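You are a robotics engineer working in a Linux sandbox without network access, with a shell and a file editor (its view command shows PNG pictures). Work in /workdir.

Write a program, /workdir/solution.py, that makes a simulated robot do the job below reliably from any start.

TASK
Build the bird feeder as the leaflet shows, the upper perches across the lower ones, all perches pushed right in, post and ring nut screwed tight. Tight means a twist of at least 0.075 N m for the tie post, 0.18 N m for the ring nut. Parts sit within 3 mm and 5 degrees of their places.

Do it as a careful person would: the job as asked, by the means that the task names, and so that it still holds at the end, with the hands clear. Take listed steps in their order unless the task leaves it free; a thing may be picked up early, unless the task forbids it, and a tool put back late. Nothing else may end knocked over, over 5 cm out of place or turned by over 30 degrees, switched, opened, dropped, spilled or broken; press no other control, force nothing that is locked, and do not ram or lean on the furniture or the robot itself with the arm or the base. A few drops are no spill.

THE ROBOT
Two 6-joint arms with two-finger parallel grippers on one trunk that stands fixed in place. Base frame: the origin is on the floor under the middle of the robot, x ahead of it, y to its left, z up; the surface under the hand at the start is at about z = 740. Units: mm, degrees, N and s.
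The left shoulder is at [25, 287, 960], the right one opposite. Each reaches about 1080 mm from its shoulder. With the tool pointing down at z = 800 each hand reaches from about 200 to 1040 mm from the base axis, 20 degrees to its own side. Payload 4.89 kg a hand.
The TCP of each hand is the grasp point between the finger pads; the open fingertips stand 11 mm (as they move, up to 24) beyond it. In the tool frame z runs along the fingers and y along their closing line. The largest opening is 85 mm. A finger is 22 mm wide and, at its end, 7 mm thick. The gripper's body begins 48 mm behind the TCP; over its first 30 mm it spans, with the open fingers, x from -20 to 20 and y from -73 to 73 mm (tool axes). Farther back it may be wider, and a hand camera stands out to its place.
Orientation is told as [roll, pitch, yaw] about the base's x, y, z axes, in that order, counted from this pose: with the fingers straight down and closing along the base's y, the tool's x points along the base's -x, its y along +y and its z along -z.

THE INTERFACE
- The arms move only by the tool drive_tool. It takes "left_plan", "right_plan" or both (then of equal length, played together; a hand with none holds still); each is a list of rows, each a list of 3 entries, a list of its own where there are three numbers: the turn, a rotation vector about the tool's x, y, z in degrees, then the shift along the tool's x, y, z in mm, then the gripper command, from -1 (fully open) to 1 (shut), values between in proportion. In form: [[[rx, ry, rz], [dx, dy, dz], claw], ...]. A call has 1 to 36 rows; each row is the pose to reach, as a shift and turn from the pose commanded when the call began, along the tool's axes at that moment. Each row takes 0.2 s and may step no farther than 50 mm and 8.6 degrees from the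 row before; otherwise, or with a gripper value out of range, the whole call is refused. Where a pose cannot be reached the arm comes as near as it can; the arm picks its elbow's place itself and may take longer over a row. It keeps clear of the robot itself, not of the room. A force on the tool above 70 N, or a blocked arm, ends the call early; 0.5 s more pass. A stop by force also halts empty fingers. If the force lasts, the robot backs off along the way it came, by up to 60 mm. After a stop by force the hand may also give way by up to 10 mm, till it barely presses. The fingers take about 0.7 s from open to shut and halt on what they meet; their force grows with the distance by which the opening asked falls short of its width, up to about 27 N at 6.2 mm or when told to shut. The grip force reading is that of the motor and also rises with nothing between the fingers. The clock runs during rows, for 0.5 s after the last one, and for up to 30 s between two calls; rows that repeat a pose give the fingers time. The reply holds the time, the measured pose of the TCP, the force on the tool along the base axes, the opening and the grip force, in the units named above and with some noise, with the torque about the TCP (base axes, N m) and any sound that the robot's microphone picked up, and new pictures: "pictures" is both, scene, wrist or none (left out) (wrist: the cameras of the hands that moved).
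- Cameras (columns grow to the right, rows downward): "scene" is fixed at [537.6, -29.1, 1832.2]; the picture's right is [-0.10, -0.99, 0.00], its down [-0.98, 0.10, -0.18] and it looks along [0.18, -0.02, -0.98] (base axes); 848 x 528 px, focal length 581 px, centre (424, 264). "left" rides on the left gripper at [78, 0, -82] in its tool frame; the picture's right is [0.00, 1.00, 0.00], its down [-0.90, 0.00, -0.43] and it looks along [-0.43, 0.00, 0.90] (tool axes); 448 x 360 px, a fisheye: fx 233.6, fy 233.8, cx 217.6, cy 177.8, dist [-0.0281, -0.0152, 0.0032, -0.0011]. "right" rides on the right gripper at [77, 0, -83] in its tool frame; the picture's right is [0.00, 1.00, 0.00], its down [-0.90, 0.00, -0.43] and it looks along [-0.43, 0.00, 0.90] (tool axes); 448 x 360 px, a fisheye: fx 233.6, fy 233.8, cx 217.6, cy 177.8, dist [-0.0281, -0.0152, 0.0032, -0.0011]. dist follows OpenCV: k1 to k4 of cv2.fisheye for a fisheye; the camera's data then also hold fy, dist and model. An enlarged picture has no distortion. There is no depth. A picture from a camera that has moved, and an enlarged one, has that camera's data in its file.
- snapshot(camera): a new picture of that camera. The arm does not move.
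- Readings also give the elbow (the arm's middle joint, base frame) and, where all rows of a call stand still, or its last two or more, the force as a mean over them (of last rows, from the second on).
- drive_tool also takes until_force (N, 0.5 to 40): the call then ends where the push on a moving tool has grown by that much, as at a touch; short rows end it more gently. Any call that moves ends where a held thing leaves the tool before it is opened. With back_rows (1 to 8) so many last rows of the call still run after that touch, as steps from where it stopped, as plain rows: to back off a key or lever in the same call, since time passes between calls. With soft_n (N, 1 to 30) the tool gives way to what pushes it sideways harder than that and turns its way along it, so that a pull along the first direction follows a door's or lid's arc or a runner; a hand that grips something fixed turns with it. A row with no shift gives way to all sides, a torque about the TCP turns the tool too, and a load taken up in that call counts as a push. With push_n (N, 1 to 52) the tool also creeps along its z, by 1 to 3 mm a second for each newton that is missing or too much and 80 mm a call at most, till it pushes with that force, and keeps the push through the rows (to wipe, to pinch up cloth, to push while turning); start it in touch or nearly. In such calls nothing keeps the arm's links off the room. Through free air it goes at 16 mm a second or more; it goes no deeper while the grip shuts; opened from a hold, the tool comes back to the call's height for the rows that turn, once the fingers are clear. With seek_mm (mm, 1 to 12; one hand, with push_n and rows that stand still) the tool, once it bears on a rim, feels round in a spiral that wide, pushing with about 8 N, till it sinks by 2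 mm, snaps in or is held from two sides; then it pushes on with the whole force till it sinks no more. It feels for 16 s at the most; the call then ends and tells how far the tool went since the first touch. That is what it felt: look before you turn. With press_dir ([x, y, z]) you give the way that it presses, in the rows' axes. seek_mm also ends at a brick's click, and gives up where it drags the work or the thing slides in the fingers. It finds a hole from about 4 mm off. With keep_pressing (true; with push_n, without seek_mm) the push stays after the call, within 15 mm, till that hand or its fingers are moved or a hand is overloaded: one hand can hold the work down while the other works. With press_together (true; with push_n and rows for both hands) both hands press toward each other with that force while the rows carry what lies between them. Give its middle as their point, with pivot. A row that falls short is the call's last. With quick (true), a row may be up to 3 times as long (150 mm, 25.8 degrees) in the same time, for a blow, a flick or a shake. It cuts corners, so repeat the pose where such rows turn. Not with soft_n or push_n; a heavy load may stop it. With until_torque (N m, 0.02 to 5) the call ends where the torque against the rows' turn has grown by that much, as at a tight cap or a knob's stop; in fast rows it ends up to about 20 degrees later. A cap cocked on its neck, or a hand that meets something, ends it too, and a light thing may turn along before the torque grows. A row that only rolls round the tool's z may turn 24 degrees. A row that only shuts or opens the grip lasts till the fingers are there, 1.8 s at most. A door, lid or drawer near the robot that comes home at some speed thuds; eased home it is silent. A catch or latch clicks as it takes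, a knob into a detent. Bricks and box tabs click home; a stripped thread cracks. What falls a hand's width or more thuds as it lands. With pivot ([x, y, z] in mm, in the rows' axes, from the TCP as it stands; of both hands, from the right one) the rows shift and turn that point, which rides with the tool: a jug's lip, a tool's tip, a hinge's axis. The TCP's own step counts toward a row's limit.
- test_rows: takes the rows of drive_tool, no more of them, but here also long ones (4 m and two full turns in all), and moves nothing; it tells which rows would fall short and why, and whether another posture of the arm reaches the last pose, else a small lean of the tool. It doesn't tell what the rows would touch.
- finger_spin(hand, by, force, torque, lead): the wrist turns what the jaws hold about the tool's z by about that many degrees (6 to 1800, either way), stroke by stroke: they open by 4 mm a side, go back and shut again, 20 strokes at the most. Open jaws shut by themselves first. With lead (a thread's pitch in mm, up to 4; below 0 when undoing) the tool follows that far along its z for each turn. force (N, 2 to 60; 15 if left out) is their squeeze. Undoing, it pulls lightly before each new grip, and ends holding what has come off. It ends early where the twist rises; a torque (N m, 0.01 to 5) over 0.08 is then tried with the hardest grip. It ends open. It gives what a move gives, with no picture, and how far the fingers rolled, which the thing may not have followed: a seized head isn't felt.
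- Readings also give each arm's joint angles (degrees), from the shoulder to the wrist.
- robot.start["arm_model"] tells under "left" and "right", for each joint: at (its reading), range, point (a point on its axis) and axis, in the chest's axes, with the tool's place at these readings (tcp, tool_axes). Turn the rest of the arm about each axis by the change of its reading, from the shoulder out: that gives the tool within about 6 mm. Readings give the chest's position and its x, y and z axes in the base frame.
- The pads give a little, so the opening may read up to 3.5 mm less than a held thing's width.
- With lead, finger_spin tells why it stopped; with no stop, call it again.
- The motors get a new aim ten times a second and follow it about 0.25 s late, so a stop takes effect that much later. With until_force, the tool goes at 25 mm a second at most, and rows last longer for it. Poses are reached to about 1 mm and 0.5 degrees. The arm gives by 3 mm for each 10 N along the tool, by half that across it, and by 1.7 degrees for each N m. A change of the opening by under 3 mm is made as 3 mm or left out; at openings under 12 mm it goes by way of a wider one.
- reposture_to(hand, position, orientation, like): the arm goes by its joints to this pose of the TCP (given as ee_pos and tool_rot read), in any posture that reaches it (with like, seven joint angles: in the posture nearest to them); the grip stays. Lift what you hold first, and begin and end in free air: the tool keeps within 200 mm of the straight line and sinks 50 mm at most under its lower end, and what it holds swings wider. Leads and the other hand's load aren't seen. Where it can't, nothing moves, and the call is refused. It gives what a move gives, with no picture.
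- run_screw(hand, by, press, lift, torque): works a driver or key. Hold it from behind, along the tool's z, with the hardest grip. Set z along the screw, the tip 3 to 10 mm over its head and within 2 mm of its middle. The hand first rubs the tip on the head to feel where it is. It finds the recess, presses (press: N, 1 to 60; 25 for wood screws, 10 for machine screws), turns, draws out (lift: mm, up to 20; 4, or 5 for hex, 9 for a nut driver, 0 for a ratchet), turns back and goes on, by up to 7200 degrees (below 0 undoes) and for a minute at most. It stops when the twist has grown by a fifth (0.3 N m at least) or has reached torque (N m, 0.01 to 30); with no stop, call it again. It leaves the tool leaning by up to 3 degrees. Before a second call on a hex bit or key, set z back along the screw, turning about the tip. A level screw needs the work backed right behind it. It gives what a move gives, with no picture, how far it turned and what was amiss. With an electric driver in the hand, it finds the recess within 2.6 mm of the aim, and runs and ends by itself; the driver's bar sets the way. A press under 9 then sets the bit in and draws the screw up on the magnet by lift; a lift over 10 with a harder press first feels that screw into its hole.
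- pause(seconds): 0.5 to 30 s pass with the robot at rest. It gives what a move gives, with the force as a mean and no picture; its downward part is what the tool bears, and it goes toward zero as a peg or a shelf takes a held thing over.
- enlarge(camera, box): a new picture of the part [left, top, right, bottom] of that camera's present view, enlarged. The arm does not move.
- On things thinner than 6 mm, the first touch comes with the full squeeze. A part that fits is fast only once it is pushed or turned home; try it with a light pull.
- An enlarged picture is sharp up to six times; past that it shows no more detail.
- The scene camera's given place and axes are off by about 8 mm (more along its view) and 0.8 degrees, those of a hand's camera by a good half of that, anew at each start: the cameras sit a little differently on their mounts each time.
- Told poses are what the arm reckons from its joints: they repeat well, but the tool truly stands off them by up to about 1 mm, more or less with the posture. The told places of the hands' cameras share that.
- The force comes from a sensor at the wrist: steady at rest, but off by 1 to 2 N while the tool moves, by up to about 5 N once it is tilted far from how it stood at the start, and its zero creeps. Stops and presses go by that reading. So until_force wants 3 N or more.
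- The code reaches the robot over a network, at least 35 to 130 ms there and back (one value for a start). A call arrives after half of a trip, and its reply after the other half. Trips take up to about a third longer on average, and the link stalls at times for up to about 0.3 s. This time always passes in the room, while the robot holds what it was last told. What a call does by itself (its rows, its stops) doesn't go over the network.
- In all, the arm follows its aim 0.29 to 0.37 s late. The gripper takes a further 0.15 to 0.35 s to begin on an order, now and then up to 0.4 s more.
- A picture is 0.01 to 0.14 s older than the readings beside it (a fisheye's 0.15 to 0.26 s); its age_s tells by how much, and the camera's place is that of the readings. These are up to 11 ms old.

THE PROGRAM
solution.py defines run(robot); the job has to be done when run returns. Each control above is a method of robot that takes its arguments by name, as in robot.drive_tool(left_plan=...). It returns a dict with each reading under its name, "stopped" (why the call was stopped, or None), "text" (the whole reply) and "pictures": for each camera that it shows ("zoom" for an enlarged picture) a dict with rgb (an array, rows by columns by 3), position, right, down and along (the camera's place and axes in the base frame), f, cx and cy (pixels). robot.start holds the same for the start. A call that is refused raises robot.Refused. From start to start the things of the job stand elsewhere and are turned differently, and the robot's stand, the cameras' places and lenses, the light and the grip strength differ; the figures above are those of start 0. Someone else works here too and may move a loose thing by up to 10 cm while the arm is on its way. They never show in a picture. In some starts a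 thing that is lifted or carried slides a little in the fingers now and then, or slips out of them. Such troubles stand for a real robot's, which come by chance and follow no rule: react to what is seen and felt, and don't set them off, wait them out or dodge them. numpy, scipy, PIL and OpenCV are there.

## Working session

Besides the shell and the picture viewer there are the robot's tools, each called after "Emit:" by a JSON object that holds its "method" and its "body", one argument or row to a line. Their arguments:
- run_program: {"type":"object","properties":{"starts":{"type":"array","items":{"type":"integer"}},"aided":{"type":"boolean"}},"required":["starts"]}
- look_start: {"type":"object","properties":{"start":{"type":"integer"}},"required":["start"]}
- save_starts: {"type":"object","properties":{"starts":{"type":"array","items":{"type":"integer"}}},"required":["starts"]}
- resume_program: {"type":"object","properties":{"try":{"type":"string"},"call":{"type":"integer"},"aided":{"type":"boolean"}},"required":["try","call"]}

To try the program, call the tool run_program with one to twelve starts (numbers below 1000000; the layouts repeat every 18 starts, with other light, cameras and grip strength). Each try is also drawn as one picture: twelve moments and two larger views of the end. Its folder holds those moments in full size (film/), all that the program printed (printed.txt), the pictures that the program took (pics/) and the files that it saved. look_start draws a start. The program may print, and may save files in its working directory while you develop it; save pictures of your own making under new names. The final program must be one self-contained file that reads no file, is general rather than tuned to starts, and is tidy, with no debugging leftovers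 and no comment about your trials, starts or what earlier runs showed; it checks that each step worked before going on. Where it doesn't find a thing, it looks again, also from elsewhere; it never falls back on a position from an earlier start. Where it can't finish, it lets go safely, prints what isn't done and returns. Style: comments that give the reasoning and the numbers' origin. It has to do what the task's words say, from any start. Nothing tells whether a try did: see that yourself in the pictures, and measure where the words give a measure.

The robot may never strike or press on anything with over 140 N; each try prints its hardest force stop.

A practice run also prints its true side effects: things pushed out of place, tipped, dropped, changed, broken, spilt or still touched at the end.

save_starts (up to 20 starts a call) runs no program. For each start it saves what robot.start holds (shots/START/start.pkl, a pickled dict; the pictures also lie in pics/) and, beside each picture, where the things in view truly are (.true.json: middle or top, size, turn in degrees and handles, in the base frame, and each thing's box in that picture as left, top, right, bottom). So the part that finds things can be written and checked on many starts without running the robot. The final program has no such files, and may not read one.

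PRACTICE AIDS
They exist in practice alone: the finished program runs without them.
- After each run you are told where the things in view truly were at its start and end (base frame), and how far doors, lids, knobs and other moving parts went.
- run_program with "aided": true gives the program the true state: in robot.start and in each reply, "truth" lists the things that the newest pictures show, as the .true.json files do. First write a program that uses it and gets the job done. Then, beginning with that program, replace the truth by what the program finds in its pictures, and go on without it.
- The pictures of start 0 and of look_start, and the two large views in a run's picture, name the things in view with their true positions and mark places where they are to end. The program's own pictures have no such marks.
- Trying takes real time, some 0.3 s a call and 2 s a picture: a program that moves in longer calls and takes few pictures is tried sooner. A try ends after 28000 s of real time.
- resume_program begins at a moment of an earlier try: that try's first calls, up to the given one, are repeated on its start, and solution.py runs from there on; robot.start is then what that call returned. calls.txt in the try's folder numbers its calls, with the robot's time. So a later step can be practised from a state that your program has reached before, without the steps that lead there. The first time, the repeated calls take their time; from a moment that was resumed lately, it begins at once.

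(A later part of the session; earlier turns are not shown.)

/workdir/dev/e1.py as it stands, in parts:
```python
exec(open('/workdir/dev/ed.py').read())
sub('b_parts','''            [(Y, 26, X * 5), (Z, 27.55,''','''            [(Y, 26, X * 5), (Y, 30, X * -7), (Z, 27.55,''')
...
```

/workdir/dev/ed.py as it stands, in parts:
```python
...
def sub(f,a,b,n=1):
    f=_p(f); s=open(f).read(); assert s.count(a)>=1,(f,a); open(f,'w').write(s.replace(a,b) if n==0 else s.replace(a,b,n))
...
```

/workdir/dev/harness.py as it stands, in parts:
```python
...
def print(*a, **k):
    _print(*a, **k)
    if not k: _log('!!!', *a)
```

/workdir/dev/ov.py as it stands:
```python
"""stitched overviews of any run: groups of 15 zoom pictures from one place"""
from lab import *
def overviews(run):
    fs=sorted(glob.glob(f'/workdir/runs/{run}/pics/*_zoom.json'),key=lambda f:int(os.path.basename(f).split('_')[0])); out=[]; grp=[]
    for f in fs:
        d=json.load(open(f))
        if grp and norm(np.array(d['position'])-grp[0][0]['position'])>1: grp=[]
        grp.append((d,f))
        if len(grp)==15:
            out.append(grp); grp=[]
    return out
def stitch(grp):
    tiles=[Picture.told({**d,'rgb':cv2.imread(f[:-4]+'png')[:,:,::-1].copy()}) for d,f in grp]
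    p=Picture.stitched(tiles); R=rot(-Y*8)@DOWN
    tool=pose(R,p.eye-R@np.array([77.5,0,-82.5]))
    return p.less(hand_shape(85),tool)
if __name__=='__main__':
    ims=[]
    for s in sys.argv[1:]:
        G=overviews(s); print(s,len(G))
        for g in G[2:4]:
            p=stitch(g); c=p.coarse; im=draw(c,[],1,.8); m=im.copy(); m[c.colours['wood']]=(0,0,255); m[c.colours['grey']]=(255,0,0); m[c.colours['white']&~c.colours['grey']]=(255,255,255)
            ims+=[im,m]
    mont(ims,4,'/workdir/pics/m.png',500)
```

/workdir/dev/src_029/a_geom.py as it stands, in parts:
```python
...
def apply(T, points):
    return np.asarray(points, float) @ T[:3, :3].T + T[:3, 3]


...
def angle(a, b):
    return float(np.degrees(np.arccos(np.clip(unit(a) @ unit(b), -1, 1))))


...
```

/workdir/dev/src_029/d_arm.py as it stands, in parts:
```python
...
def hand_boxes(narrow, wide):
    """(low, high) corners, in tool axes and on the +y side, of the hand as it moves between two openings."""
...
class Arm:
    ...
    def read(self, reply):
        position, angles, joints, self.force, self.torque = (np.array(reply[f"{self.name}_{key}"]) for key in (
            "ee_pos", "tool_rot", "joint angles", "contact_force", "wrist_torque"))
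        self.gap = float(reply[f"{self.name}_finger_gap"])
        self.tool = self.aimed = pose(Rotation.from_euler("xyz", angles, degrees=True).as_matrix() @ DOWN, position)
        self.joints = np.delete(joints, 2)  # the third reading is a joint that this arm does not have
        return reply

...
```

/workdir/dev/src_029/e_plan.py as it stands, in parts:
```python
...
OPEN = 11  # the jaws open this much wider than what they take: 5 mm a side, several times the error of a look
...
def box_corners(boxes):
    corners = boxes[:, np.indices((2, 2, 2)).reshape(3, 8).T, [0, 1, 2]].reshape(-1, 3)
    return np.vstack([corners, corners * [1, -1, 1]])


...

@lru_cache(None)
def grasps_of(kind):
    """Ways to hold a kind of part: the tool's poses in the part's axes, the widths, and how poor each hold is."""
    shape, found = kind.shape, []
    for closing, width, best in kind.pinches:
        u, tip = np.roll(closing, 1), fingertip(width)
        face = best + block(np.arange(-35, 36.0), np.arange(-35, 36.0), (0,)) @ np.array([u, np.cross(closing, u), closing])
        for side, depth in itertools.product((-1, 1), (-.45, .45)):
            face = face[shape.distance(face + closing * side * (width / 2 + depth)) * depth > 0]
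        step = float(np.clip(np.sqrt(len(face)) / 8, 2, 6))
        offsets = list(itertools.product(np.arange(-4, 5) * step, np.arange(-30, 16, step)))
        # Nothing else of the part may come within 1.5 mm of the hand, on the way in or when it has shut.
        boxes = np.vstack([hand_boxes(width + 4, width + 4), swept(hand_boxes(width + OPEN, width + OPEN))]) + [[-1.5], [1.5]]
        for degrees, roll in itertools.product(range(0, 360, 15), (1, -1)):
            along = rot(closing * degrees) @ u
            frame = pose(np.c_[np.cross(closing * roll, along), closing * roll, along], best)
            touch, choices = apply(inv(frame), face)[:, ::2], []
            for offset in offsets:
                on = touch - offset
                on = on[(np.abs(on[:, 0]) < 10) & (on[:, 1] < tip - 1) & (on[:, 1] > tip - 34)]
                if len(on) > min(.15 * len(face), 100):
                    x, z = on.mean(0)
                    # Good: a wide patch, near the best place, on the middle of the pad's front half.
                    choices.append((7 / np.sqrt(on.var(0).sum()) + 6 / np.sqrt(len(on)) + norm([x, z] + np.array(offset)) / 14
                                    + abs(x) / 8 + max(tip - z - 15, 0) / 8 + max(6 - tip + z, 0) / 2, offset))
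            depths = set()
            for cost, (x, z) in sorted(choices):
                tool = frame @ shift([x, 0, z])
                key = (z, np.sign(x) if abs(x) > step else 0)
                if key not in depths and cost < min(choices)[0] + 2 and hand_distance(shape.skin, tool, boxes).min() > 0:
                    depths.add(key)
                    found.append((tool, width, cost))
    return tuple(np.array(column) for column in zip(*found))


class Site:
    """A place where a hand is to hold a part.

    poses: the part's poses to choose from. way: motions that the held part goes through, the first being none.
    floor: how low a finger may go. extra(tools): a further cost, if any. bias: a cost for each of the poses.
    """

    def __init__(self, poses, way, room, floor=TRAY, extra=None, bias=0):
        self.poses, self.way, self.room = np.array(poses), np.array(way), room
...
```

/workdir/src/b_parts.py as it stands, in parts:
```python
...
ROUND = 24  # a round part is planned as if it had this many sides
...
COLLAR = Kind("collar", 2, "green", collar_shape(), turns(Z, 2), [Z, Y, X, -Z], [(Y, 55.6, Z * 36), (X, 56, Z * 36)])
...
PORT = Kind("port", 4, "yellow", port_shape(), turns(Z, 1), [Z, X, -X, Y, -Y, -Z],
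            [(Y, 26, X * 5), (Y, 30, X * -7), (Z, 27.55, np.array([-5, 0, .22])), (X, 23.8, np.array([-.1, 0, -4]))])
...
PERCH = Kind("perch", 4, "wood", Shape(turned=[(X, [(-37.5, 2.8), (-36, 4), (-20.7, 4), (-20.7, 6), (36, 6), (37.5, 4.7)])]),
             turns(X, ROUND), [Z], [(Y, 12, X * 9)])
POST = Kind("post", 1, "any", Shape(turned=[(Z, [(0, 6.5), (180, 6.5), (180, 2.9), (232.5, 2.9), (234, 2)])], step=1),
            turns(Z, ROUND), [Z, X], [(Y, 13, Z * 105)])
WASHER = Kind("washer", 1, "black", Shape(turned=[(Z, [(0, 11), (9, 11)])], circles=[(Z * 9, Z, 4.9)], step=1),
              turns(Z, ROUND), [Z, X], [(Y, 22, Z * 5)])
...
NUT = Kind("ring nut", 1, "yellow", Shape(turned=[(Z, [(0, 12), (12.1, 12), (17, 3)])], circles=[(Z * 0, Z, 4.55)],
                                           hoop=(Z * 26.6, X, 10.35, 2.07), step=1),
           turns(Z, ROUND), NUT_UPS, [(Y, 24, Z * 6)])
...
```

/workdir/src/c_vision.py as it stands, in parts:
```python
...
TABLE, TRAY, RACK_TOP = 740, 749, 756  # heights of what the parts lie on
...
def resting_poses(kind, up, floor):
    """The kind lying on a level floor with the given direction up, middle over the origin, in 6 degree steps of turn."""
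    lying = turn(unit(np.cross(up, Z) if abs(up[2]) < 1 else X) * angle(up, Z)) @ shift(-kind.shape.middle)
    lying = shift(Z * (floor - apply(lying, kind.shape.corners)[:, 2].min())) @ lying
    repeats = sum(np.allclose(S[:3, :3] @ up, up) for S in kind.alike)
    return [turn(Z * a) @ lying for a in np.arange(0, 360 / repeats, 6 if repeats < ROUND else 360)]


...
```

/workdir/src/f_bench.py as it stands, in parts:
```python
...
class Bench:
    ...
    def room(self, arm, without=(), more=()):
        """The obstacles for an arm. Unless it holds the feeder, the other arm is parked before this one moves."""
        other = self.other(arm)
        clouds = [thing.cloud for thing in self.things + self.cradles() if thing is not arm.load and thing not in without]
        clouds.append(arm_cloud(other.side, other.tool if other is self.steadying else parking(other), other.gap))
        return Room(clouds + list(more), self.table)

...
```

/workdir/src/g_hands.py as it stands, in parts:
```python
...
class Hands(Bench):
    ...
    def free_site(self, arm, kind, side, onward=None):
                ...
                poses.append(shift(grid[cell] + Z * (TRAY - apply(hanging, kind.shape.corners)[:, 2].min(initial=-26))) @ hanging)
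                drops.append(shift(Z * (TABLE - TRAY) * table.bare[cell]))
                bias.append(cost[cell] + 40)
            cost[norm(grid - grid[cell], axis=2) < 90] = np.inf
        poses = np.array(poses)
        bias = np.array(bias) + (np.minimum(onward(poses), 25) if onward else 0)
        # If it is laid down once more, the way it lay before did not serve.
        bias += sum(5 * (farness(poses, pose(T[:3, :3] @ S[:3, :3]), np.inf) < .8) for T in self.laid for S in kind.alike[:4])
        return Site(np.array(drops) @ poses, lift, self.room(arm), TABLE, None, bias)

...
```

```bash
cd /workdir && cat build.py dev/harness.py dev/ck.py dev/lab.py lg; sed -n 88,100p src/f_bench.py
```

```text
"""build.py            -> final solution.py
   build.py dev [RUN STEP] [last=N] [keep] [noretry] [extra=file] -> with the harness"""
import sys,glob,pickle
a=sys.argv[1:]
src='\n\n'.join(open(f).read().rstrip('\n')+'\n' for f in sorted(glob.glob('/workdir/src/[a-z]_*.py')))
if a and a[0]=='dev':
    opt=dict(x.split('=') for x in a if '=' in x); pos=[x for x in a[1:] if '=' not in x and x not in('keep','noretry')]
    res=(pos[0],int(pos[1])) if pos else None
    src+=f"\nRESUME={res!r}\nLAST={opt.get('last')}\nKEEP={'keep' in a}\nROUNDS={opt.get('rounds',14)}\ndef EXTRA(job): pass\n"+open('/workdir/dev/harness.py').read()
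    if 'extra' in opt: src+='\n'+open(opt['extra']).read()
    if res: print('resume',res[0],'call',pickle.load(open(f'/workdir/runs/{res[0]}/ck{res[1]}.pkl','rb'))[1])
compile(src,'s','exec'); open('/workdir/solution.py','w').write(src)


# ======================================================== development harness
import pickle as _pk, time as _tm, os as _os, traceback as _tb, glob as _gl, json as _js
np.set_printoptions(precision=1, suppress=True, linewidth=200)
_LOG = open('log.txt', 'w', buffering=1)
def _log(*a): _print(*a, file=_LOG)
_KINDS = {k.name + str(k.count): k for k in KINDS + [DISH, LEAFLET, HOLDER, FOOT, CRADLE]}
_KINDS['holder1'] = HOLDER
class _Proxy:
    def __init__(s, r): s._r = r; s.n = 0; s.start = r.start; s.Refused = r.Refused; s.truth = None; s.t = 0
    def __getattr__(s, name):
        f = getattr(s._r, name)
        def g(**kw):
            s.n += 1
            r = f(**kw)
            if r.get('truth'): s.truth = r['truth']
            s.t = r.get('time_s', s.t)
            if name not in ('enlarge', 'snapshot'):
                sd = 'left' if 'left_plan' in kw or kw.get('hand') == 'left' else 'right'
                rows = kw.get(sd + '_plan')
                o = {k: v for k, v in kw.items() if not k.endswith('_plan')}
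                extra = [l.split('; the commanded')[0] for l in r['text'].split('\n') if l.strip() and not l.startswith(('left_', 'right_', 'chest', 'time', 'truth')) and 'joints allow' not in l]
                _log(f"  #{s.n} {s.t:.0f}s {sd[0]} {len(rows) if rows else name} {o or ''} p{np.array(r[sd+'_ee_pos'])} r{np.array(r[sd+'_tool_rot']).round()} F{np.array(r[sd+'_contact_force'])} g{r[sd+'_finger_gap']}", *extra)
            return r
        return g
def _flat(o, memo):
    """classes of the solution cannot be pickled by name here, so they are stored as tagged dicts"""
    if isinstance(o, _Proxy): return ('@robot',)
    if isinstance(o, Kind): return ('@kind', o.name + str(o.count))
    if type(o).__name__ in ('Job', 'Arm', 'Thing', 'Table'):
        if id(o) in memo: return ('@ref', id(o))
        memo[id(o)] = 1
        return ('@obj', id(o), type(o).__name__, {k: _flat(v, memo) for k, v in o.__dict__.items()})
    if isinstance(o, dict) and any(isinstance(k, Kind) for k in o): return ('@dict', [_flat(v, memo) for v in o.items()])
    if isinstance(o, (list, tuple)): return ('@seq', type(o).__name__, [_flat(v, memo) for v in o])
    return ('@val', o)
def _unflat(o, memo):
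    if o[0] == '@robot': return _ROBOT
    if o[0] == '@kind': return _KINDS[o[1]]
    if o[0] == '@ref': return memo[o[1]]
    if o[0] == '@obj':
        x = memo[o[1]] = object.__new__(globals()[o[2]])
        for k, v in o[3].items(): setattr(x, k, _unflat(v, memo))
        return x
    if o[0] == '@dict': return dict(_unflat(v, memo) for v in o[1])
    if o[0] == '@seq': return {'list': list, 'tuple': tuple}[o[1]](_unflat(v, memo) for v in o[2])
    return o[1]
def _draw(p, items, name):
    im = ((p.rgb[:, :, ::-1] / 255.) ** .6 * 255).astype(np.uint8); sc = min(2, 900 / p.size.max())
    im = cv2.resize(im, None, fx=sc, fy=sc, interpolation=cv2.INTER_CUBIC)
    for sh, T, bl in items:
        for x, y in p.lines(sh, T, bl)[1]:
            cv2.circle(im, (int(((x + .5) * sc - .5) * 16), int(((y + .5) * sc - .5) * 16)), 10, (0, 0, 255), -1, cv2.LINE_AA, 4)
    _os.makedirs('fits', exist_ok=True); cv2.imwrite(f'fits/{name}.jpg', im)
_locate, _depth = locate, [0]
_NAMES = {id(k.shape): k.name for k in KINDS + [DISH, FOOT]}
def locate(picture, shape, expected, frame, sigma, blockers=(), tries=24, keep=4):
    t0 = _tm.time(); fit = _locate(picture, shape, expected, frame, sigma, blockers, tries, keep)
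    if not _depth[0]:
        nm = _NAMES.get(id(shape), 'feeder'); c = apply(fit.pose, shape.middle); tr = ''
        if _ROBOT.truth:
            e = min((c - t['centre'] for t in _ROBOT.truth), key=norm); tr = f'vs truth {e}' if norm(e) < 15 else ''
        _log(f"  #{_ROBOT.n} fit {nm} {fit.score:.2f} n{fit.count} at {c} moved {six(inv(frame) @ fit.pose @ inv(expected) @ frame)} {tr} {_tm.time()-t0:.1f}s")
        if picture.size.max() <= 448:
            _draw(picture, [(shape, fit.pose, blockers)], f'{_ROBOT.n:04d}_{nm.replace(" ", "")}')
            if KEEP:
                _pk.dump(dict(rgb=picture.rgb, camera=picture.camera, f=picture.f, centre=picture.centre, pose=fit.pose, expected=expected, frame=frame, sigma=sigma,
                          blockers=[(_NAMES.get(id(s)) or round(float(np.abs(s.solids[0][:, 1]).min() * 2)), T) for s, T in blockers]), open(f'fits/{_ROBOT.n:04d}_{nm.replace(" ", "")}.pkl', 'wb'))
    return fit
_recognise = recognise
def recognise(picture, kind, ups, spot, known):
    _depth[0] += 1
    try: fit = _recognise(picture, kind, ups, spot, known)
    finally: _depth[0] -= 1
    if fit and fit.merit > .3: _log(f"  recognised {kind.name} {fit.merit:.2f} at {apply(fit.pose, kind.shape.middle)} up {fit.pose[2,:3]}")
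    return fit
_choose = choose
def choose(side, grasps, sites, limit=np.inf):
    t0 = _tm.time(); p = _choose(side, grasps, sites, limit)
    _log(f"  plan {'LR'[side<0]}", p and f"{p[0]:.1f} " + ' '.join(f"z{T[:3,2]} x{T[:3,0]}" for T in p[2]), f"{_tm.time()-t0:.1f}s")
    return p
_route = route
def route(*a):
    t0 = _tm.time(); r = _route(*a)
    if _tm.time() - t0 > 2: _log(f'  route {len(r)} rows {_tm.time()-t0:.1f}s')
    return r
def run(robot):
    global _ROBOT
    _ROBOT = _Proxy(robot); first = 0
    if RESUME:
        first, _ROBOT.n, flat = _pk.load(open(f'/workdir/runs/{RESUME[0]}/ck{RESUME[1]}.pkl', 'rb'))
        job = _unflat(flat, {})
        if 'scene' not in robot.start.get('pictures', {}): _ROBOT.start = {**robot.start, 'pictures': {'scene': {'rgb': np.zeros((528, 848, 3))}}}
    else:
        job = Job(_ROBOT)
    t0 = _tm.time()
    # checkpoints of older versions
    for t in job.things: t.__dict__.setdefault('measured', False)
    for k, v in dict(calibrated=True, mistaken=[], lost={}, shunned=[]).items(): job.__dict__.setdefault(k, v)
    for a in job.arms: a.__dict__.setdefault("aimed", a.tool); a.__dict__.setdefault("goal", None)
    while True:
        left = job.steps_left(); k = 18 - len(left)
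        _pk.dump((k, _ROBOT.n, _flat(job, {})), open(f'ck{k}.pkl', 'wb'))
        _log(f'=== {k} {left[0][0] if left else "end"} call {_ROBOT.n} sim {_ROBOT.t:.0f}s real {_tm.time()-t0:.0f}s')
        if not left or k >= (LAST or 99):
            EXTRA(job)
            if not left: job.finish()
            break
        try:
            if not job.work(ROUNDS): print('GAVE UP', k, left[0][0]); job.finish(); break
        except Exception:
            _log(_tb.format_exc()); print('FAILED', k, left[0][0], _tb.format_exc()[-400:]); break
    _log('mounts', [six(a.mount).round(2).tolist() for a in job.arms])
_print = print
def print(*a, **k):
    _print(*a, **k)
    if not k: _log('!!!', *a)
"""load a checkpoint offline"""
from lab import *
import lab
_KINDS = {k.name + str(k.count): k for k in KINDS + [DISH, LEAFLET, HOLDER, FOOT, CRADLE]}; _KINDS["holder1"]=HOLDER
def _unflat(o, memo):
    if o[0] == '@robot': return None
    if o[0] == '@kind': return _KINDS[o[1]]
    if o[0] == '@ref': return memo[o[1]]
    if o[0] == '@obj':
        x = memo[o[1]] = object.__new__(getattr(lab,o[2]))
        for k, v in o[3].items(): setattr(x, k, _unflat(v, memo))
        return x
    if o[0] == '@dict': return dict(_unflat(v, memo) for v in o[1])
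    if o[0] == '@seq': return {'list': list, 'tuple': tuple}[o[1]](_unflat(v, memo) for v in o[2])
    return o[1]
def load(run,k): return _unflat(pickle.load(open(f'/workdir/runs/{run}/ck{k}.pkl','rb'))[2],{})
"""offline helpers on top of the real sources"""
import sys,pickle,inspect,glob,json,time,os
sys.path.insert(0,'/workdir/dev')
from mont import mont
for _f in sorted(glob.glob('/workdir/src/[a-y]_*.py')): exec(compile(open(_f).read(),_f,'exec'))
np.set_printoptions(precision=2,suppress=True,linewidth=200)
def draw(p,items,scale=2,g=.6):
    im=((p.rgb[:,:,::-1]/255.)**g*255).astype(np.uint8)
    im=cv2.resize(im,None,fx=scale,fy=scale,interpolation=cv2.INTER_CUBIC if scale>1 else cv2.INTER_AREA)
    for k,(sh,T,*bl) in enumerate(items):
        for x,y in p.lines(sh,T,*bl)[1]:
            cv2.circle(im,(int(((x+.5)*scale-.5)*16),int(((y+.5)*scale-.5)*16)),12,[(0,0,255),(255,0,255),(255,255,0)][k%3],-1,cv2.LINE_AA,4)
    return im
def lines5(p,shape,T,blockers=()):
    eye=apply(inv(T),p.eye); P,xy,ac,l=p.lines(shape,T,blockers)
    allp=apply(T,shape.points+shape.radii[:,None]*unit(np.cross(shape.directions,shape.points-eye)))
    return P,xy,ac,l,cKDTree(allp).query(P)[1]
def defaults(fn): return {k:float(v.default) for k,v in inspect.signature(fn).parameters.items()}
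def shapefit(fn,par,free,pics,Ts,iters=(4,3,3,2,2,2),view_sigma=(.5,.5,.5,.3,.3,.3),blockers=None):
    par=dict(par); T0=[T.copy() for T in Ts]; Ts=list(Ts); n=len(free); m=len(pics); p0=np.array([par[k] for k in free])
    for r in iters:
        sh=fn(**par); D=[]
        for k in free:
            s2=fn(**{**par,k:par[k]+.004})
            f=lambda s:np.c_[s.points,s.radii,np.abs(s.directions)]
            dist,j=cKDTree(f(s2)).query(f(sh))
            D.append(np.where(dist[:,None]<.02,np.c_[s2.points[j]-sh.points,s2.radii[j]-sh.radii]/.004,0))
        D=np.array(D).reshape(n,len(sh.points),4); Js=[];O=[];S=[]
        for v,(p,T) in enumerate(zip(pics,Ts)):
            P,xy,ac,l,idx=lines5(p,sh,T,blockers[v] if blockers else ()); o,s,_=p.edges_near(xy,ac,r)
            J=np.zeros((len(o),n+6*m)); J[:,n+6*v:n+6*v+6]=np.c_[l,np.radians(np.cross(P-T[:3,3],l))]
            side=unit(np.cross(sh.directions[idx]@T[:3,:3].T,P-p.eye))
            J[:,:n]=np.einsum('knj,nj->nk',D[:,idx,:3],l@T[:3,:3])+D[:,idx,3].T*(side*l).sum(1)[:,None]
            Js.append(J);O.append(o);S.append(s)
        J=np.vstack(Js);o=np.concatenate(O);s=np.concatenate(S)
        pr=np.r_[np.full(n,1.),np.tile(1/np.array(view_sigma)**2,m)]
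        cur=np.r_[np.array([par[k] for k in free])-p0,np.concatenate([np.r_[T[:3,3]-A[:3,3],six(T@inv(A))[3:]] for T,A in zip(Ts,T0)])]
        d=np.zeros(J.shape[1])
        for it in range(5):
            w=s**2/(1+((o-J@d)/(r*.3))**2)**2
            H=J.T@(J*w[:,None])+np.diag(pr)
            # a common pose offset is free
            C=np.kron(np.ones((m,m))/m,np.diag(1/np.array(view_sigma)**2))*.995
            H[n:,n:]-=C; g=pr*cur; g[n:]-=C@cur[n:]
            d=np.linalg.solve(H,J.T@(w*o)-g)
        for i,k in enumerate(free): par[k]+=d[i]
        Ts=[about(shift(T[:3,3]),motion(d[n+6*v:n+6*v+6]))@T for v,T in enumerate(Ts)]
    sd=np.sqrt(np.diag(np.linalg.inv(H)))
    print(' '.join(f'{k}={par[k]:.2f}({sd[i]:.2f})' for i,k in enumerate(free)),'score',np.mean(s*np.exp(-o**2)))
    return par,Ts
M0={'left':motion(np.array([-2.65,7.33,3.43,-0.43,-0.38,-0.15])),'right':motion(np.array([-0.41,1.68,-3.71,0.03,-0.16,-0.18]))}
def logpics(run,ids):
    L=pickle.load(open(f'/workdir/runs/{run}/log.pkl','rb')); out=[]
    for i in ids:
        p=Picture.told(L[i]['pic']); out.append(p.seen_from(p.camera@M0[L[i]['cam']]))
    return out
def truth(n): 
    T={}
    for c in ['scene','left','right']:
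        for t in json.load(open(f'/workdir/shots/{n}/pics/000_{c}.true.json'))['things']: T.setdefault((t['name'],tuple(t['centre'])),t)
    return list(T.values())
def scene(n): return Picture.told(pickle.load(open(f'/workdir/data/scene{n}.pkl','rb'))['mosaic'])
def runpic(run,stem):
    d=json.load(open(f'/workdir/runs/{run}/pics/{stem}.json')); rgb=cv2.imread(f'/workdir/runs/{run}/pics/{stem}.png')[:,:,::-1].copy()
    return d,rgb
def runmosaic(run,k=0):
    st=sorted(f[:-5] for f in os.listdir(f'/workdir/runs/{run}/pics') if f.endswith('zoom.json'))
    sc=[s for s in st if json.load(open(f'/workdir/runs/{run}/pics/{s}.json'))['position'][2]>1300][16*k:16*k+16]
    t=[runpic(run,s) for s in sc]
    return Picture.told({**t[0][0],'rgb':np.vstack([np.hstack([x[1] for x in t[4*j:4*j+4]]) for j in range(4)])})
KN={k.name:k for k in KINDS}
def loadfit(f):
    d=pickle.load(open(f,'rb')); d['p']=Picture(d['rgb'],d['camera'],d['f'],d['centre'])
    d['bl']=[(KN[s].shape if isinstance(s,str) else hand_shape(s) if s>7 else CRADLE.shape,T) for s,T in d['blockers']]
    return d
#!/bin/bash
# lg RUN FROMSTEP [TOSTEP] : compact log
d=$(ls -d /workdir/runs/$1* | head -1)
awk -v a=$2 -v b=${3:-99} '/^=== /{on=($2>=a && $2<=b)} on' $d/log.txt | sed -E 's/; the commanded pose is now the measured one//g; s/stopped in row [0-9]+ \((left|right) hand\)/STOP/; s/ +/ /g; s/\[ /[/g; s/ [0-9.]+s$//' | cut -c1-${W:-200}
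        """The obstacles for an arm. Unless it holds the feeder, the other arm is parked before this one moves."""
        other = self.other(arm)
        clouds = [thing.cloud for thing in self.things + self.cradles() if thing is not arm.load and thing not in without]
        clouds.append(arm_cloud(other.side, other.tool if other is self.steadying else parking(other), other.gap))
        return Room(clouds + list(more), self.table)

    def travel(self, arm, target):
        other = self.other(arm)
        if other is not self.steadying and not other.is_at(parking(other), 15):
            clouds = [arm_cloud(arm.side, arm.tool, arm.gap)]
            other.follow(route(other, parking(other), self.room(other, more=clouds)))
        if not arm.is_at(target, 2):
            arm.follow(route(arm, target, self.room(arm)))
```

```bash
cd /workdir/dev && cat > gr.py <<'E'
from lab import *
import lab,re
src=open('/workdir/src/e_plan.py').read()
i=src.index('@lru_cache(None)\ndef grasps_of'); j=src.index('class Site')
for thr,win in ((100,2),(30,2),(30,3.5),(20,4.5)):
    s=src[i:j].replace('len(face), 100)',f'len(face), {thr})').replace('min(choices)[0] + 2',f'min(choices)[0] + {win}')
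    exec(s,lab.__dict__)
    for kind,up in ((POST,X),(WASHER,Z),(PERCH,Z),(NUT,Z),(PORT,Z),(COLLAR,Z)):
        t0=time.time(); H,W,P=lab.grasps_of(kind); dt=time.time()-t0
        T=resting_poses(kind,up,0)[0]; out={}
        if kind in (POST,WASHER):
          for S in kind.alike:
            for h,w,p in zip(T@S@H,W,P):
                if h[2,2]<-.2:
                    low=apply(h,box_corners(hand_boxes(w,w+OPEN)))[:,2].min(); a=round(angle(h[:3,2],-Z))
                    if low>1 and abs(h[2,1])<.1: out[a]=min(out.get(a,99),round(p,1))
        print(thr,win,kind.name,len(H),f'{dt:.1f}s',sorted(out.items()))
E
python3 gr.py
```

```text
100 2 post 898 0.6s [(0, np.float64(3.2))]
100 2 washer 1848 0.4s [(0, np.float64(5.2))]
100 2 perch 2148 0.5s []
100 2 ring nut 1962 0.5s []
100 2 port 6588 3.1s []
100 2 collar 2072 1.3s []
30 2 post 898 0.6s [(0, np.float64(3.2))]
30 2 washer 1848 0.4s [(0, np.float64(5.2))]
30 2 perch 2148 0.5s []
30 2 ring nut 1962 0.5s []
30 2 port 6596 3.1s []
30 2 collar 2088 1.3s []
30 3.5 post 1155 0.8s [(0, np.float64(3.2)), (15, np.float64(3.8)), (60, np.float64(4.5))]
30 3.5 washer 2370 0.4s [(0, np.float64(5.2)), (15, np.float64(7.1))]
30 3.5 perch 2604 0.5s []
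30 3.5 ring nut 2510 0.5s []
30 3.5 port 8952 3.8s []
30 3.5 collar 2218 1.5s []
20 4.5 post 1218 0.8s [(0, np.float64(3.2)), (15, np.float64(3.8)), (45, np.float64(5.5)), (60, np.float64(4.5))]
20 4.5 washer 2502 0.4s [(0, np.float64(5.2)), (15, np.float64(7.1))]
20 4.5 perch 2716 0.6s []
20 4.5 ring nut 2618 0.5s []
20 4.5 port 9566 3.8s []
20 4.5 collar 2230 1.4s []
```

```bash
cd /workdir && python3 - <<'E'
exec(open('/workdir/dev/ed.py').read())
import inspect; print(open('/workdir/dev/ed.py').read())
sub('e_plan.py','min(.15 * len(face), 100)','min(.15 * len(face), 30)')
sub('e_plan.py','''    shape, found = kind.shape, []
    for closing''','''    shape, found = kind.shape, []
    # A round part that lies low can be taken aslant only by a corner of the pads, so poorer holds are kept for it.
    poorer = 3.5 if len(kind.alike) == ROUND else 2
    for closing''')
sub('e_plan.py','min(choices)[0] + 2 and','min(choices)[0] + poorer and')
E
cd dev && (python3 relay.py 029_start145 2 6 > r1.txt 2>&1 & python3 relay.py 029_start148 16 4 > r2.txt 2>&1; wait; cut -c1-230 r1.txt r2.txt)
```

```text
def _p(f): return '/workdir/'+f if '/' in f else f'/workdir/src/{f}.py'
def sub(f,a,b,n=1):
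    f=_p(f); s=open(f).read(); assert s.count(a)>=1,(f,a); open(f,'w').write(s.replace(a,b) if n==0 else s.replace(a,b,n))
def between(f,a,b,new):
    f=_p(f); s=open(f).read(); i=s.index(a); j=s.index(b,i); open(f,'w').write(s[:i]+new+s[j:])

FAIL post [1. 0. 0.] [917.  97.] -75  ['post: no post can be taken'] 7s
FAIL post [1. 0. 0.] [ 738. -347.] 63  ['post: no post can be taken'] 5s
FAIL post [1. 0. 0.] [ 762. -402.] -61  ['post: no post can be taken'] 5s
FAIL post [1. 0. 0.] [ 762. -400.] 73  ['post: no post can be taken'] 6s
FAIL post [1. 0. 0.] [ 894. -337.] 86  ['post: no post can be taken'] 5s
FAIL post [1. 0. 0.] [ 887. -112.] -5  ['post: no post can be taken'] 6s
FAIL washer [0. 0. 1.] [801. -24.] 15  ['washer: no washer can be taken'] 11s
FAIL washer [1. 0. 0.] [ 887. -308.] 1 r[1,0,0]@[660,-396] r[1,0,0]@[660,-396] r[1,0,0]@[640,-484] r[0,0,1]@[664,-395]  52s
ok   washer [0. 0. 1.] [ 616. -271.] -53   2s
FAIL washer [1. 0. 0.] [ 663. -343.] -59 r[1,0,0]@[660,-396] r[1,0,0]@[660,-396] r[1,0,0]@[640,-484] r[0,0,1]@[664,-396]  52s
ok   washer [0. 0. 1.] [874. -22.] 2   2s
FAIL washer [1. 0. 0.] [ 738. -384.] 119 r[1,0,0]@[661,-396] r[1,0,0]@[660,-396] r[1,0,0]@[660,-396] r[1,0,0]@[660,-396]  52s
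ok   washer [0. 0. 1.] [806. 109.] 58   3s
FAIL washer [1. 0. 0.] [ 809. -261.] -115 r[1,0,0]@[660,-395] r[1,0,0]@[660,-396] r[1,0,0]@[660,-396] r[1,0,0]@[659,-397]  50sTraceback (most recent call last):
  File "<stdin>", line 3, in <module>
  File "<string>", line 3, in sub
FileNotFoundError: [Errno 2] No such file or directory: '/workdir/src/e_plan.py.py'
```

```bash
cd /workdir && python3 - <<'E'
exec(open('/workdir/dev/ed.py').read())
sub('e_plan','min(.15 * len(face), 100)','min(.15 * len(face), 30)')
sub('e_plan','''    shape, found = kind.shape, []
    for closing''','''    shape, found = kind.shape, []
    # A round part that lies low can be taken aslant only by a corner of the pads, so poorer holds are kept for it.
    poorer = 3.5 if len(kind.alike) == ROUND else 2
    for closing''')
sub('e_plan','min(choices)[0] + 2 and','min(choices)[0] + poorer and')
E
cd dev && (python3 relay.py 029_start145 2 8 > r1.txt 2>&1 & python3 relay.py 029_start148 16 3 > r2.txt 2>&1; wait; cut -c1-230 r1.txt r2.txt)
```

```text
FAIL post [1. 0. 0.] [917.  97.] -75  ['post: no post can be taken'] 8s
ok   post [1. 0. 0.] [ 738. -347.] 63   3s
FAIL post [1. 0. 0.] [ 952. -392.] -127  ['post: no post can be taken'] 5s
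ok   post [1. 0. 0.] [ 762. -400.] 73   3s
ok   post [1. 0. 0.] [823.  29.] -54 r[1,0,0]@[780,-476]  13s
FAIL post [1. 0. 0.] [ 924. -171.] -81 r[1,0,0]@[780,-476] ['post: no post can be taken'] 14s
FAIL post [1. 0. 0.] [938. -52.] -44  ['post: no post can be taken'] 7s
FAIL post [1. 0. 0.] [957.  74.] -80  ['post: no post can be taken'] 5s
ok   washer [0. 0. 1.] [801. -24.] 15   5s
FAIL washer [1. 0. 0.] [ 744. -380.] 127 r[1,0,0]@[660,-396] r[1,0,0]@[660,-396] r[1,0,0]@[660,-396] r[1,0,0]@[660,-396]  77s
ok   washer [0. 0. 1.] [ 872. -294.] -160   3s
FAIL washer [1. 0. 0.] [643. 114.] 88 l[1,0,0]@[660,-396] r[1,0,0]@[659,-396] r[1,0,0]@[660,-396] r[1,0,0]@[660,-396]  69s
ok   washer [0. 0. 1.] [ 681. -120.] -53   3s
FAIL washer [1. 0. 0.] [ 833. -128.] 89 r[1,0,0]@[660,-396] r[1,0,0]@[660,-395] r[1,0,0]@[660,-396] r[1,0,0]@[660,-396]  69s
```

```bash
cd /workdir && python3 - <<'E'
exec(open('/workdir/dev/ed.py').read())
sub('g_hands','''        return Site(np.array(drops) @ poses, lift, self.room(arm), TABLE, None, bias)''','''        # A fingertip may touch down first; the part then sinks the last few mm when it is let go.
        return Site(np.array(drops) @ poses, lift, self.room(arm), TABLE - 7, None, bias)''')
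E
cd dev && (python3 relay.py 029_start145 16 2 3 > r1.txt 2>&1 & python3 relay.py 029_start148 16 2 > r2.txt 2>&1; wait; cut -c1-230 r1.txt r2.txt)
```

```text
ok   washer [0. 0. 1.] [837.  71.] 156   7s
ok   washer [1. 0. 0.] [ 948. -248.] 60 r[0,0,1]@[748,-272]  23s
ok   washer [0. 0. 1.] [859.  36.] 175   4s
ok   washer [1. 0. 0.] [ 920. -136.] -93 r[1,0,0]@[748,-273] r[1,0,0]@[748,-271] r[0,0,1]@[748,-272]  54s
ok   washer [0. 0. 1.] [801. -24.] 15   6s
FAIL washer [1. 0. 0.] [ 744. -380.] 127 r[1,0,0]@[660,-396] r[1,0,0]@[660,-396] r[1,0,0]@[660,-396] r[0,0,1]@[659,-396]  75s
ok   washer [0. 0. 1.] [ 712. -374.] 72   3s
ok   washer [1. 0. 0.] [ 881. -312.] 50 r[1,0,0]@[660,-396] r[0,0,1]@[660,-396]  33s
```

```bash
cd /workdir && cp -r src dev/src_030 && python3 build.py dev && df -h /workdir | tail -1
```

```text
/dev/vda        252G  6.2G   76G   8% /
```

Emit:
{"method": "run_program", "body": {
  "starts": [113,115,116,119,120,121],
  "aided": true
}}

```text
start 113: the program ran to its end; ended at 1413 s after 548 calls; force stops 0; side effects: none; picture: runs/030_start113/film.png
truly, at the start (base frame, mm): seed dish middle [795.0, -15.0, 754.0], turned -114.0 degrees; port collar middle [839.0, 302.0, 781.0], turned 157.0 degrees; feeding port middle [647.0, 288.0, 763.0], turned -6.0 degrees; perch middle [670.0, -218.0, 762.0], turned -90.0 degrees; feeding port middle [764.0, 382.0, 763.0], turned -33.0 degrees; perch middle [712.0, -218.0, 762.0], turned -90.0 degrees; seed tube middle [672.0, 388.0, 769.0], turned -18.0 degrees; port collar middle [879.0, 168.0, 781.0], turned 40.0 degrees; feeding port middle [705.0, 209.0, 763.0], turned 27.0 degrees; perch middle [754.0, -218.0, 762.0], turned -90.0 degrees; feeding port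 middle [776.0, 178.0, 763.0], turned 24.0 degrees; perch middle [796.0, -218.0, 762.0], turned -90.0 degrees; seed tube middle [658.0, 87.0, 760.0], turned 176.0 degrees; feeder roof middle [911.0, -324.0, 767.0], turned -33.0 degrees; rain washer middle [709.0, -296.0, 753.0], turned 81.0 degrees; tie post middle [770.0, -378.0, 866.0], turned -90.0 degrees
truly, at the end (base frame, mm): seed dish middle [778.0, -32.0, 754.0], turned -90.0 degrees; port collar middle [779.0, -31.0, 878.0], turned -89.0 degrees; feeding port middle [780.0, -64.0, 888.0], turned -89.0 degrees; perch middle [780.0, -80.0, 863.0], turned -88.0 degrees; feeding port middle [812.0, -31.0, 800.0], turned 0.0 degrees; perch middle [730.0, -31.0, 775.0], turned 179.0 degrees; seed tube middle [779.0, -31.0, 834.0], turned 90.0 degrees; port collar middle [779.0, -31.0, 790.0], turned 0.0 degrees; feeding port middle [779.0, 2.0, 888.0], turned 91.0 degrees; perch middle [829.0, -31.0, 774.0], turned 2.0 degrees; feeding port middle [746.0, -31.0, 800.0], turned -180.0 degrees; perch middle [778.0, 18.0, 863.0], turned 92.0 degrees; seed tube middle [779.0, -31.0, 922.0], turned -179.0 degrees; feeder roof middle [779.0, -32.0, 953.0], turned 1.0 degrees; rain washer middle [779.0, -32.0, 975.0], turned 53.0 degrees; tie post middle [778.0, -32.0, 873.0], turned -30.0 degrees

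start 115: the program ran to its end; ended at 1609 s after 660 calls; force stops 0; side effects: none; picture: runs/030_start115/film.png
truly, at the start (base frame, mm): seed dish middle [841.0, -91.0, 754.0], turned -119.0 degrees; port collar middle [904.0, 322.0, 781.0], turned -173.0 degrees; feeding port middle [871.0, 264.0, 763.0], turned 92.0 degrees; perch middle [697.0, -295.0, 762.0], turned -91.0 degrees; feeding port middle [708.0, 223.0, 763.0], turned -26.0 degrees; perch middle [739.0, -296.0, 762.0], turned -91.0 degrees; seed tube middle [791.0, 282.0, 769.0], turned -122.0 degrees; port collar middle [944.0, 163.0, 781.0], turned -36.0 degrees; feeding port middle [693.0, 33.0, 754.0], turned 33.0 degrees; perch middle [781.0, -297.0, 762.0], turned -91.0 degrees; feeding port middle [829.0, 89.0, 763.0], turned 177.0 degrees; perch middle [823.0, -297.0, 762.0], turned -91.0 degrees; seed tube middle [729.0, 130.0, 769.0], turned -170.0 degrees; feeder roof middle [1056.0, -351.0, 758.0], turned 13.0 degrees; rain washer middle [831.0, -402.0, 753.0], turned 10.0 degrees; tie post middle [794.0, -456.0, 866.0], turned -91.0 degrees
truly, at the end (base frame, mm): seed dish middle [771.0, -108.0, 754.0], turned -179.0 degrees; port collar middle [771.0, -107.0, 878.0], turned 90.0 degrees; feeding port middle [771.0, -74.0, 888.0], turned 90.0 degrees; perch middle [820.0, -106.0, 775.0], turned 2.0 degrees; feeding port middle [738.0, -108.0, 800.0], turned -179.0 degrees; perch middle [771.0, -156.0, 863.0], turned -89.0 degrees; seed tube middle [771.0, -107.0, 834.0], turned -180.0 degrees; port collar middle [771.0, -107.0, 790.0], turned -179.0 degrees; feeding port middle [771.0, -140.0, 888.0], turned -90.0 degrees; perch middle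 [721.0, -107.0, 775.0], turned 180.0 degrees; feeding port middle [804.0, -107.0, 800.0], turned 1.0 degrees; perch middle [770.0, -58.0, 863.0], turned 91.0 degrees; seed tube middle [771.0, -107.0, 922.0], turned -180.0 degrees; feeder roof middle [770.0, -107.0, 953.0], turned 0.0 degrees; rain washer middle [770.0, -108.0, 975.0], turned -34.0 degrees; tie post middle [771.0, -108.0, 873.0], turned -90.0 degrees
tube 2: a tube is not where it was
ring nut: the ring nut is not tight yet

start 116: the program ran to its end; ended at 1589 s after 625 calls; force stops 0; side effects: none; picture: runs/030_start116/film.png
truly, at the start (base frame, mm): seed dish middle [763.0, -71.0, 754.0], turned -89.0 degrees; port collar middle [886.0, 324.0, 776.0], turned -106.0 degrees; feeding port middle [644.0, 179.0, 763.0], turned -133.0 degrees; perch middle [682.0, -268.0, 762.0], turned -94.0 degrees; feeding port middle [750.0, 338.0, 763.0], turned -77.0 degrees; perch middle [724.0, -271.0, 762.0], turned -94.0 degrees; seed tube middle [716.0, 98.0, 769.0], turned 74.0 degrees; port collar middle [867.0, 239.0, 781.0], turned -164.0 degrees; feeding port middle [797.0, 103.0, 763.0], turned -180.0 degrees; perch middle [766.0, -273.0, 762.0], turned -94.0 degrees; feeding port middle [799.0, 177.0, 763.0], turned -14.0 degrees; perch middle [808.0, -276.0, 762.0], turned -94.0 degrees; seed tube middle [673.0, 245.0, 769.0], turned 5.0 degrees; feeder roof middle [960.0, -379.0, 763.0], turned -69.0 degrees; rain washer middle [673.0, -455.0, 753.0], turned -40.0 degrees; tie post middle [771.0, -434.0, 866.0], turned -94.0 degrees
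truly, at the end (base frame, mm): seed dish middle [674.0, -61.0, 754.0], turned 90.0 degrees; port collar middle [676.0, -60.0, 878.0], turned -90.0 degrees; feeding port middle [642.0, -61.0, 800.0], turned -180.0 degrees; perch middle [625.0, -61.0, 775.0], turned -179.0 degrees; feeding port middle [708.0, -60.0, 800.0], turned 0.0 degrees; perch middle [675.0, -11.0, 863.0], turned 91.0 degrees; seed tube middle [675.0, -60.0, 922.0], turned 90.0 degrees; port collar middle [675.0, -60.0, 790.0], turned 0.0 degrees; feeding port middle [676.0, -27.0, 888.0], turned 90.0 degrees; perch middle [677.0, -112.0, 862.0], turned -88.0 degrees; feeding port middle [676.0, -93.0, 888.0], turned -90.0 degrees; perch middle [724.0, -60.0, 775.0], turned 1.0 degrees; seed tube middle [675.0, -60.0, 834.0], turned 90.0 degrees; feeder roof middle [675.0, -60.0, 953.0], turned -90.0 degrees; rain washer middle [675.0, -60.0, 975.0], turned -68.0 degrees; tie post middle [674.0, -61.0, 873.0], turned -107.0 degrees
ring nut: the ring nut is not tight yet

start 119: the program ran to its end; ended at 1480 s after 546 calls; force stops 0; side effects: none; picture: runs/030_start119/film.png
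truly, at the start (base frame, mm): seed dish middle [870.0, 24.0, 754.0], turned -112.0 degrees; port collar middle [983.0, 361.0, 776.0], turned -111.0 degrees; feeding port middle [690.0, 348.0, 763.0], turned -166.0 degrees; perch middle [718.0, -219.0, 762.0], turned -92.0 degrees; feeding port middle [815.0, 394.0, 763.0], turned 58.0 degrees; perch middle [760.0, -221.0, 762.0], turned -92.0 degrees; seed tube middle [859.0, 216.0, 769.0], turned -118.0 degrees; port collar middle [951.0, 251.0, 776.0], turned 83.0 degrees; feeding port middle [749.0, 309.0, 763.0], turned 173.0 degrees; perch middle [802.0, -223.0, 762.0], turned -92.0 degrees; feeding port middle [701.0, 87.0, 754.0], turned 149.0 degrees; perch middle [844.0, -225.0, 762.0], turned -92.0 degrees; seed tube middle [766.0, 215.0, 769.0], turned 129.0 degrees; feeder roof middle [1034.0, -327.0, 759.0], turned -65.0 degrees; rain washer middle [827.0, -323.0, 753.0], turned 20.0 degrees; tie post middle [811.0, -383.0, 866.0], turned -92.0 degrees
truly, at the end (base frame, mm): seed dish middle [760.0, -32.0, 754.0], turned 0.0 degrees; port collar middle [761.0, -31.0, 878.0], turned -90.0 degrees; feeding port middle [794.0, -31.0, 800.0], turned 0.0 degrees; perch middle [810.0, -32.0, 775.0], turned -1.0 degrees; feeding port middle [761.0, -64.0, 888.0], turned -90.0 degrees; perch middle [762.0, -80.0, 863.0], turned -89.0 degrees; seed tube middle [761.0, -31.0, 922.0], turned -90.0 degrees; port collar middle [761.0, -31.0, 790.0], turned -180.0 degrees; feeding port middle [728.0, -32.0, 800.0], turned -180.0 degrees; perch middle [761.0, 18.0, 863.0], turned 91.0 degrees; feeding port middle [761.0, 3.0, 888.0], turned 90.0 degrees; perch middle [711.0, -32.0, 775.0], turned -179.0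 degrees; seed tube middle [761.0, -31.0, 834.0], turned -180.0 degrees; feeder roof middle [761.0, -31.0, 953.0], turned -90.0 degrees; rain washer middle [761.0, -31.0, 975.0], turned 81.0 degrees; tie post middle [760.0, -32.0, 873.0], turned 86.0 degrees

start 120: the program ran to its end; ended at 1554 s after 632 calls; force stops 0; side effects: none; picture: runs/030_start120/film.png
truly, at the start (base frame, mm): seed dish middle [762.0, 73.0, 754.0], turned -84.0 degrees; port collar middle [855.0, 471.0, 781.0], turned -173.0 degrees; feeding port middle [831.0, 406.0, 763.0], turned 105.0 degrees; perch middle [670.0, -118.0, 762.0], turned -90.0 degrees; feeding port middle [651.0, 410.0, 763.0], turned 120.0 degrees; perch middle [712.0, -118.0, 762.0], turned -90.0 degrees; seed tube middle [777.0, 342.0, 769.0], turned -179.0 degrees; port collar middle [860.0, 319.0, 781.0], turned -101.0 degrees; feeding port middle [756.0, 452.0, 763.0], turned -98.0 degrees; perch middle [754.0, -118.0, 762.0], turned -90.0 degrees; feeding port middle [706.0, 390.0, 763.0], turned 1.0 degrees; perch middle [796.0, -118.0, 762.0], turned -90.0 degrees; seed tube middle [732.0, 249.0, 769.0], turned 11.0 degrees; feeder roof middle [919.0, -206.0, 767.0], turned -146.0 degrees; rain washer middle [810.0, -190.0, 753.0], turned 65.0 degrees; tie post middle [770.0, -278.0, 866.0], turned -90.0 degrees
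truly, at the end (base frame, mm): seed dish middle [667.0, 71.0, 754.0], turned -90.0 degrees; port collar middle [667.0, 71.0, 790.0], turned 180.0 degrees; feeding port middle [668.0, 105.0, 888.0], turned 90.0 degrees; perch middle [617.0, 71.0, 775.0], turned -179.0 degrees; feeding port middle [634.0, 71.0, 800.0], turned 180.0 degrees; perch middle [667.0, 23.0, 863.0], turned -90.0 degrees; seed tube middle [667.0, 72.0, 922.0], turned -180.0 degrees; port collar middle [667.0, 72.0, 878.0], turned 90.0 degrees; feeding port middle [700.0, 71.0, 800.0], turned 0.0 degrees; perch middle [716.0, 72.0, 775.0], turned 1.0 degrees; feeding port middle [668.0, 39.0, 888.0], turned -90.0 degrees; perch middle [668.0, 121.0, 863.0], turned 89.0 degrees; seed tube middle [667.0, 72.0, 834.0], turned 90.0 degrees; feeder roof middle [667.0, 71.0, 953.0], turned 180.0 degrees; rain washer middle [667.0, 71.0, 975.0], turned 82.0 degrees; tie post middle [667.0, 71.0, 873.0], turned -16.0 degrees
ring nut: the ring nut is not tight yet

start 121: the program ran to its end; ended at 1491 s after 588 calls; force stops 0; side effects: none; picture: runs/030_start121/film.png
truly, at the start (base frame, mm): seed dish middle [819.0, 5.0, 754.0], turned -86.0 degrees; port collar middle [884.0, 382.0, 781.0], turned 40.0 degrees; feeding port middle [658.0, 373.0, 763.0], turned -177.0 degrees; perch middle [680.0, -221.0, 762.0], turned -94.0 degrees; feeding port middle [818.0, 344.0, 763.0], turned -158.0 degrees; perch middle [722.0, -224.0, 762.0], turned -94.0 degrees; seed tube middle [748.0, 396.0, 769.0], turned -98.0 degrees; port collar middle [914.0, 192.0, 776.0], turned 59.0 degrees; feeding port middle [647.0, 221.0, 763.0], turned -10.0 degrees; perch middle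 [764.0, -227.0, 762.0], turned -94.0 degrees; feeding port middle [673.0, 86.0, 754.0], turned -67.0 degrees; perch middle [806.0, -229.0, 762.0], turned -94.0 degrees; seed tube middle [728.0, 313.0, 769.0], turned 11.0 degrees; feeder roof middle [895.0, -349.0, 767.0], turned 3.0 degrees; rain washer middle [706.0, -292.0, 753.0], turned -147.0 degrees; tie post middle [770.0, -387.0, 866.0], turned -94.0 degrees
truly, at the end (base frame, mm): seed dish middle [717.0, -36.0, 754.0], turned 180.0 degrees; port collar middle [718.0, -35.0, 878.0], turned -90.0 degrees; feeding port middle [751.0, -36.0, 800.0], turned 0.0 degrees; perch middle [767.0, -35.0, 775.0], turned 1.0 degrees; feeding port middle [684.0, -36.0, 800.0], turned 180.0 degrees; perch middle [668.0, -35.0, 775.0], turned 179.0 degrees; seed tube middle [718.0, -35.0, 834.0], turned 180.0 degrees; port collar middle [718.0, -36.0, 790.0], turned 0.0 degrees; feeding port middle [719.0, -2.0, 888.0], turned 90.0 degrees; perch middle [718.0, 14.0, 863.0], turned 91.0 degrees; feeding port middle [719.0, -69.0, 888.0], turned -90.0 degrees; perch middle [719.0, -84.0, 863.0], turned -89.0 degrees; seed tube middle [718.0, -36.0, 922.0], turned 90.0 degrees; feeder roof middle [718.0, -36.0, 953.0], turned 0.0 degrees; rain washer middle [717.0, -36.0, 975.0], turned -177.0 degrees; tie post middle [717.0, -36.0, 873.0], turned -93.0 degrees
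tube 1: a tube is not where it was
```

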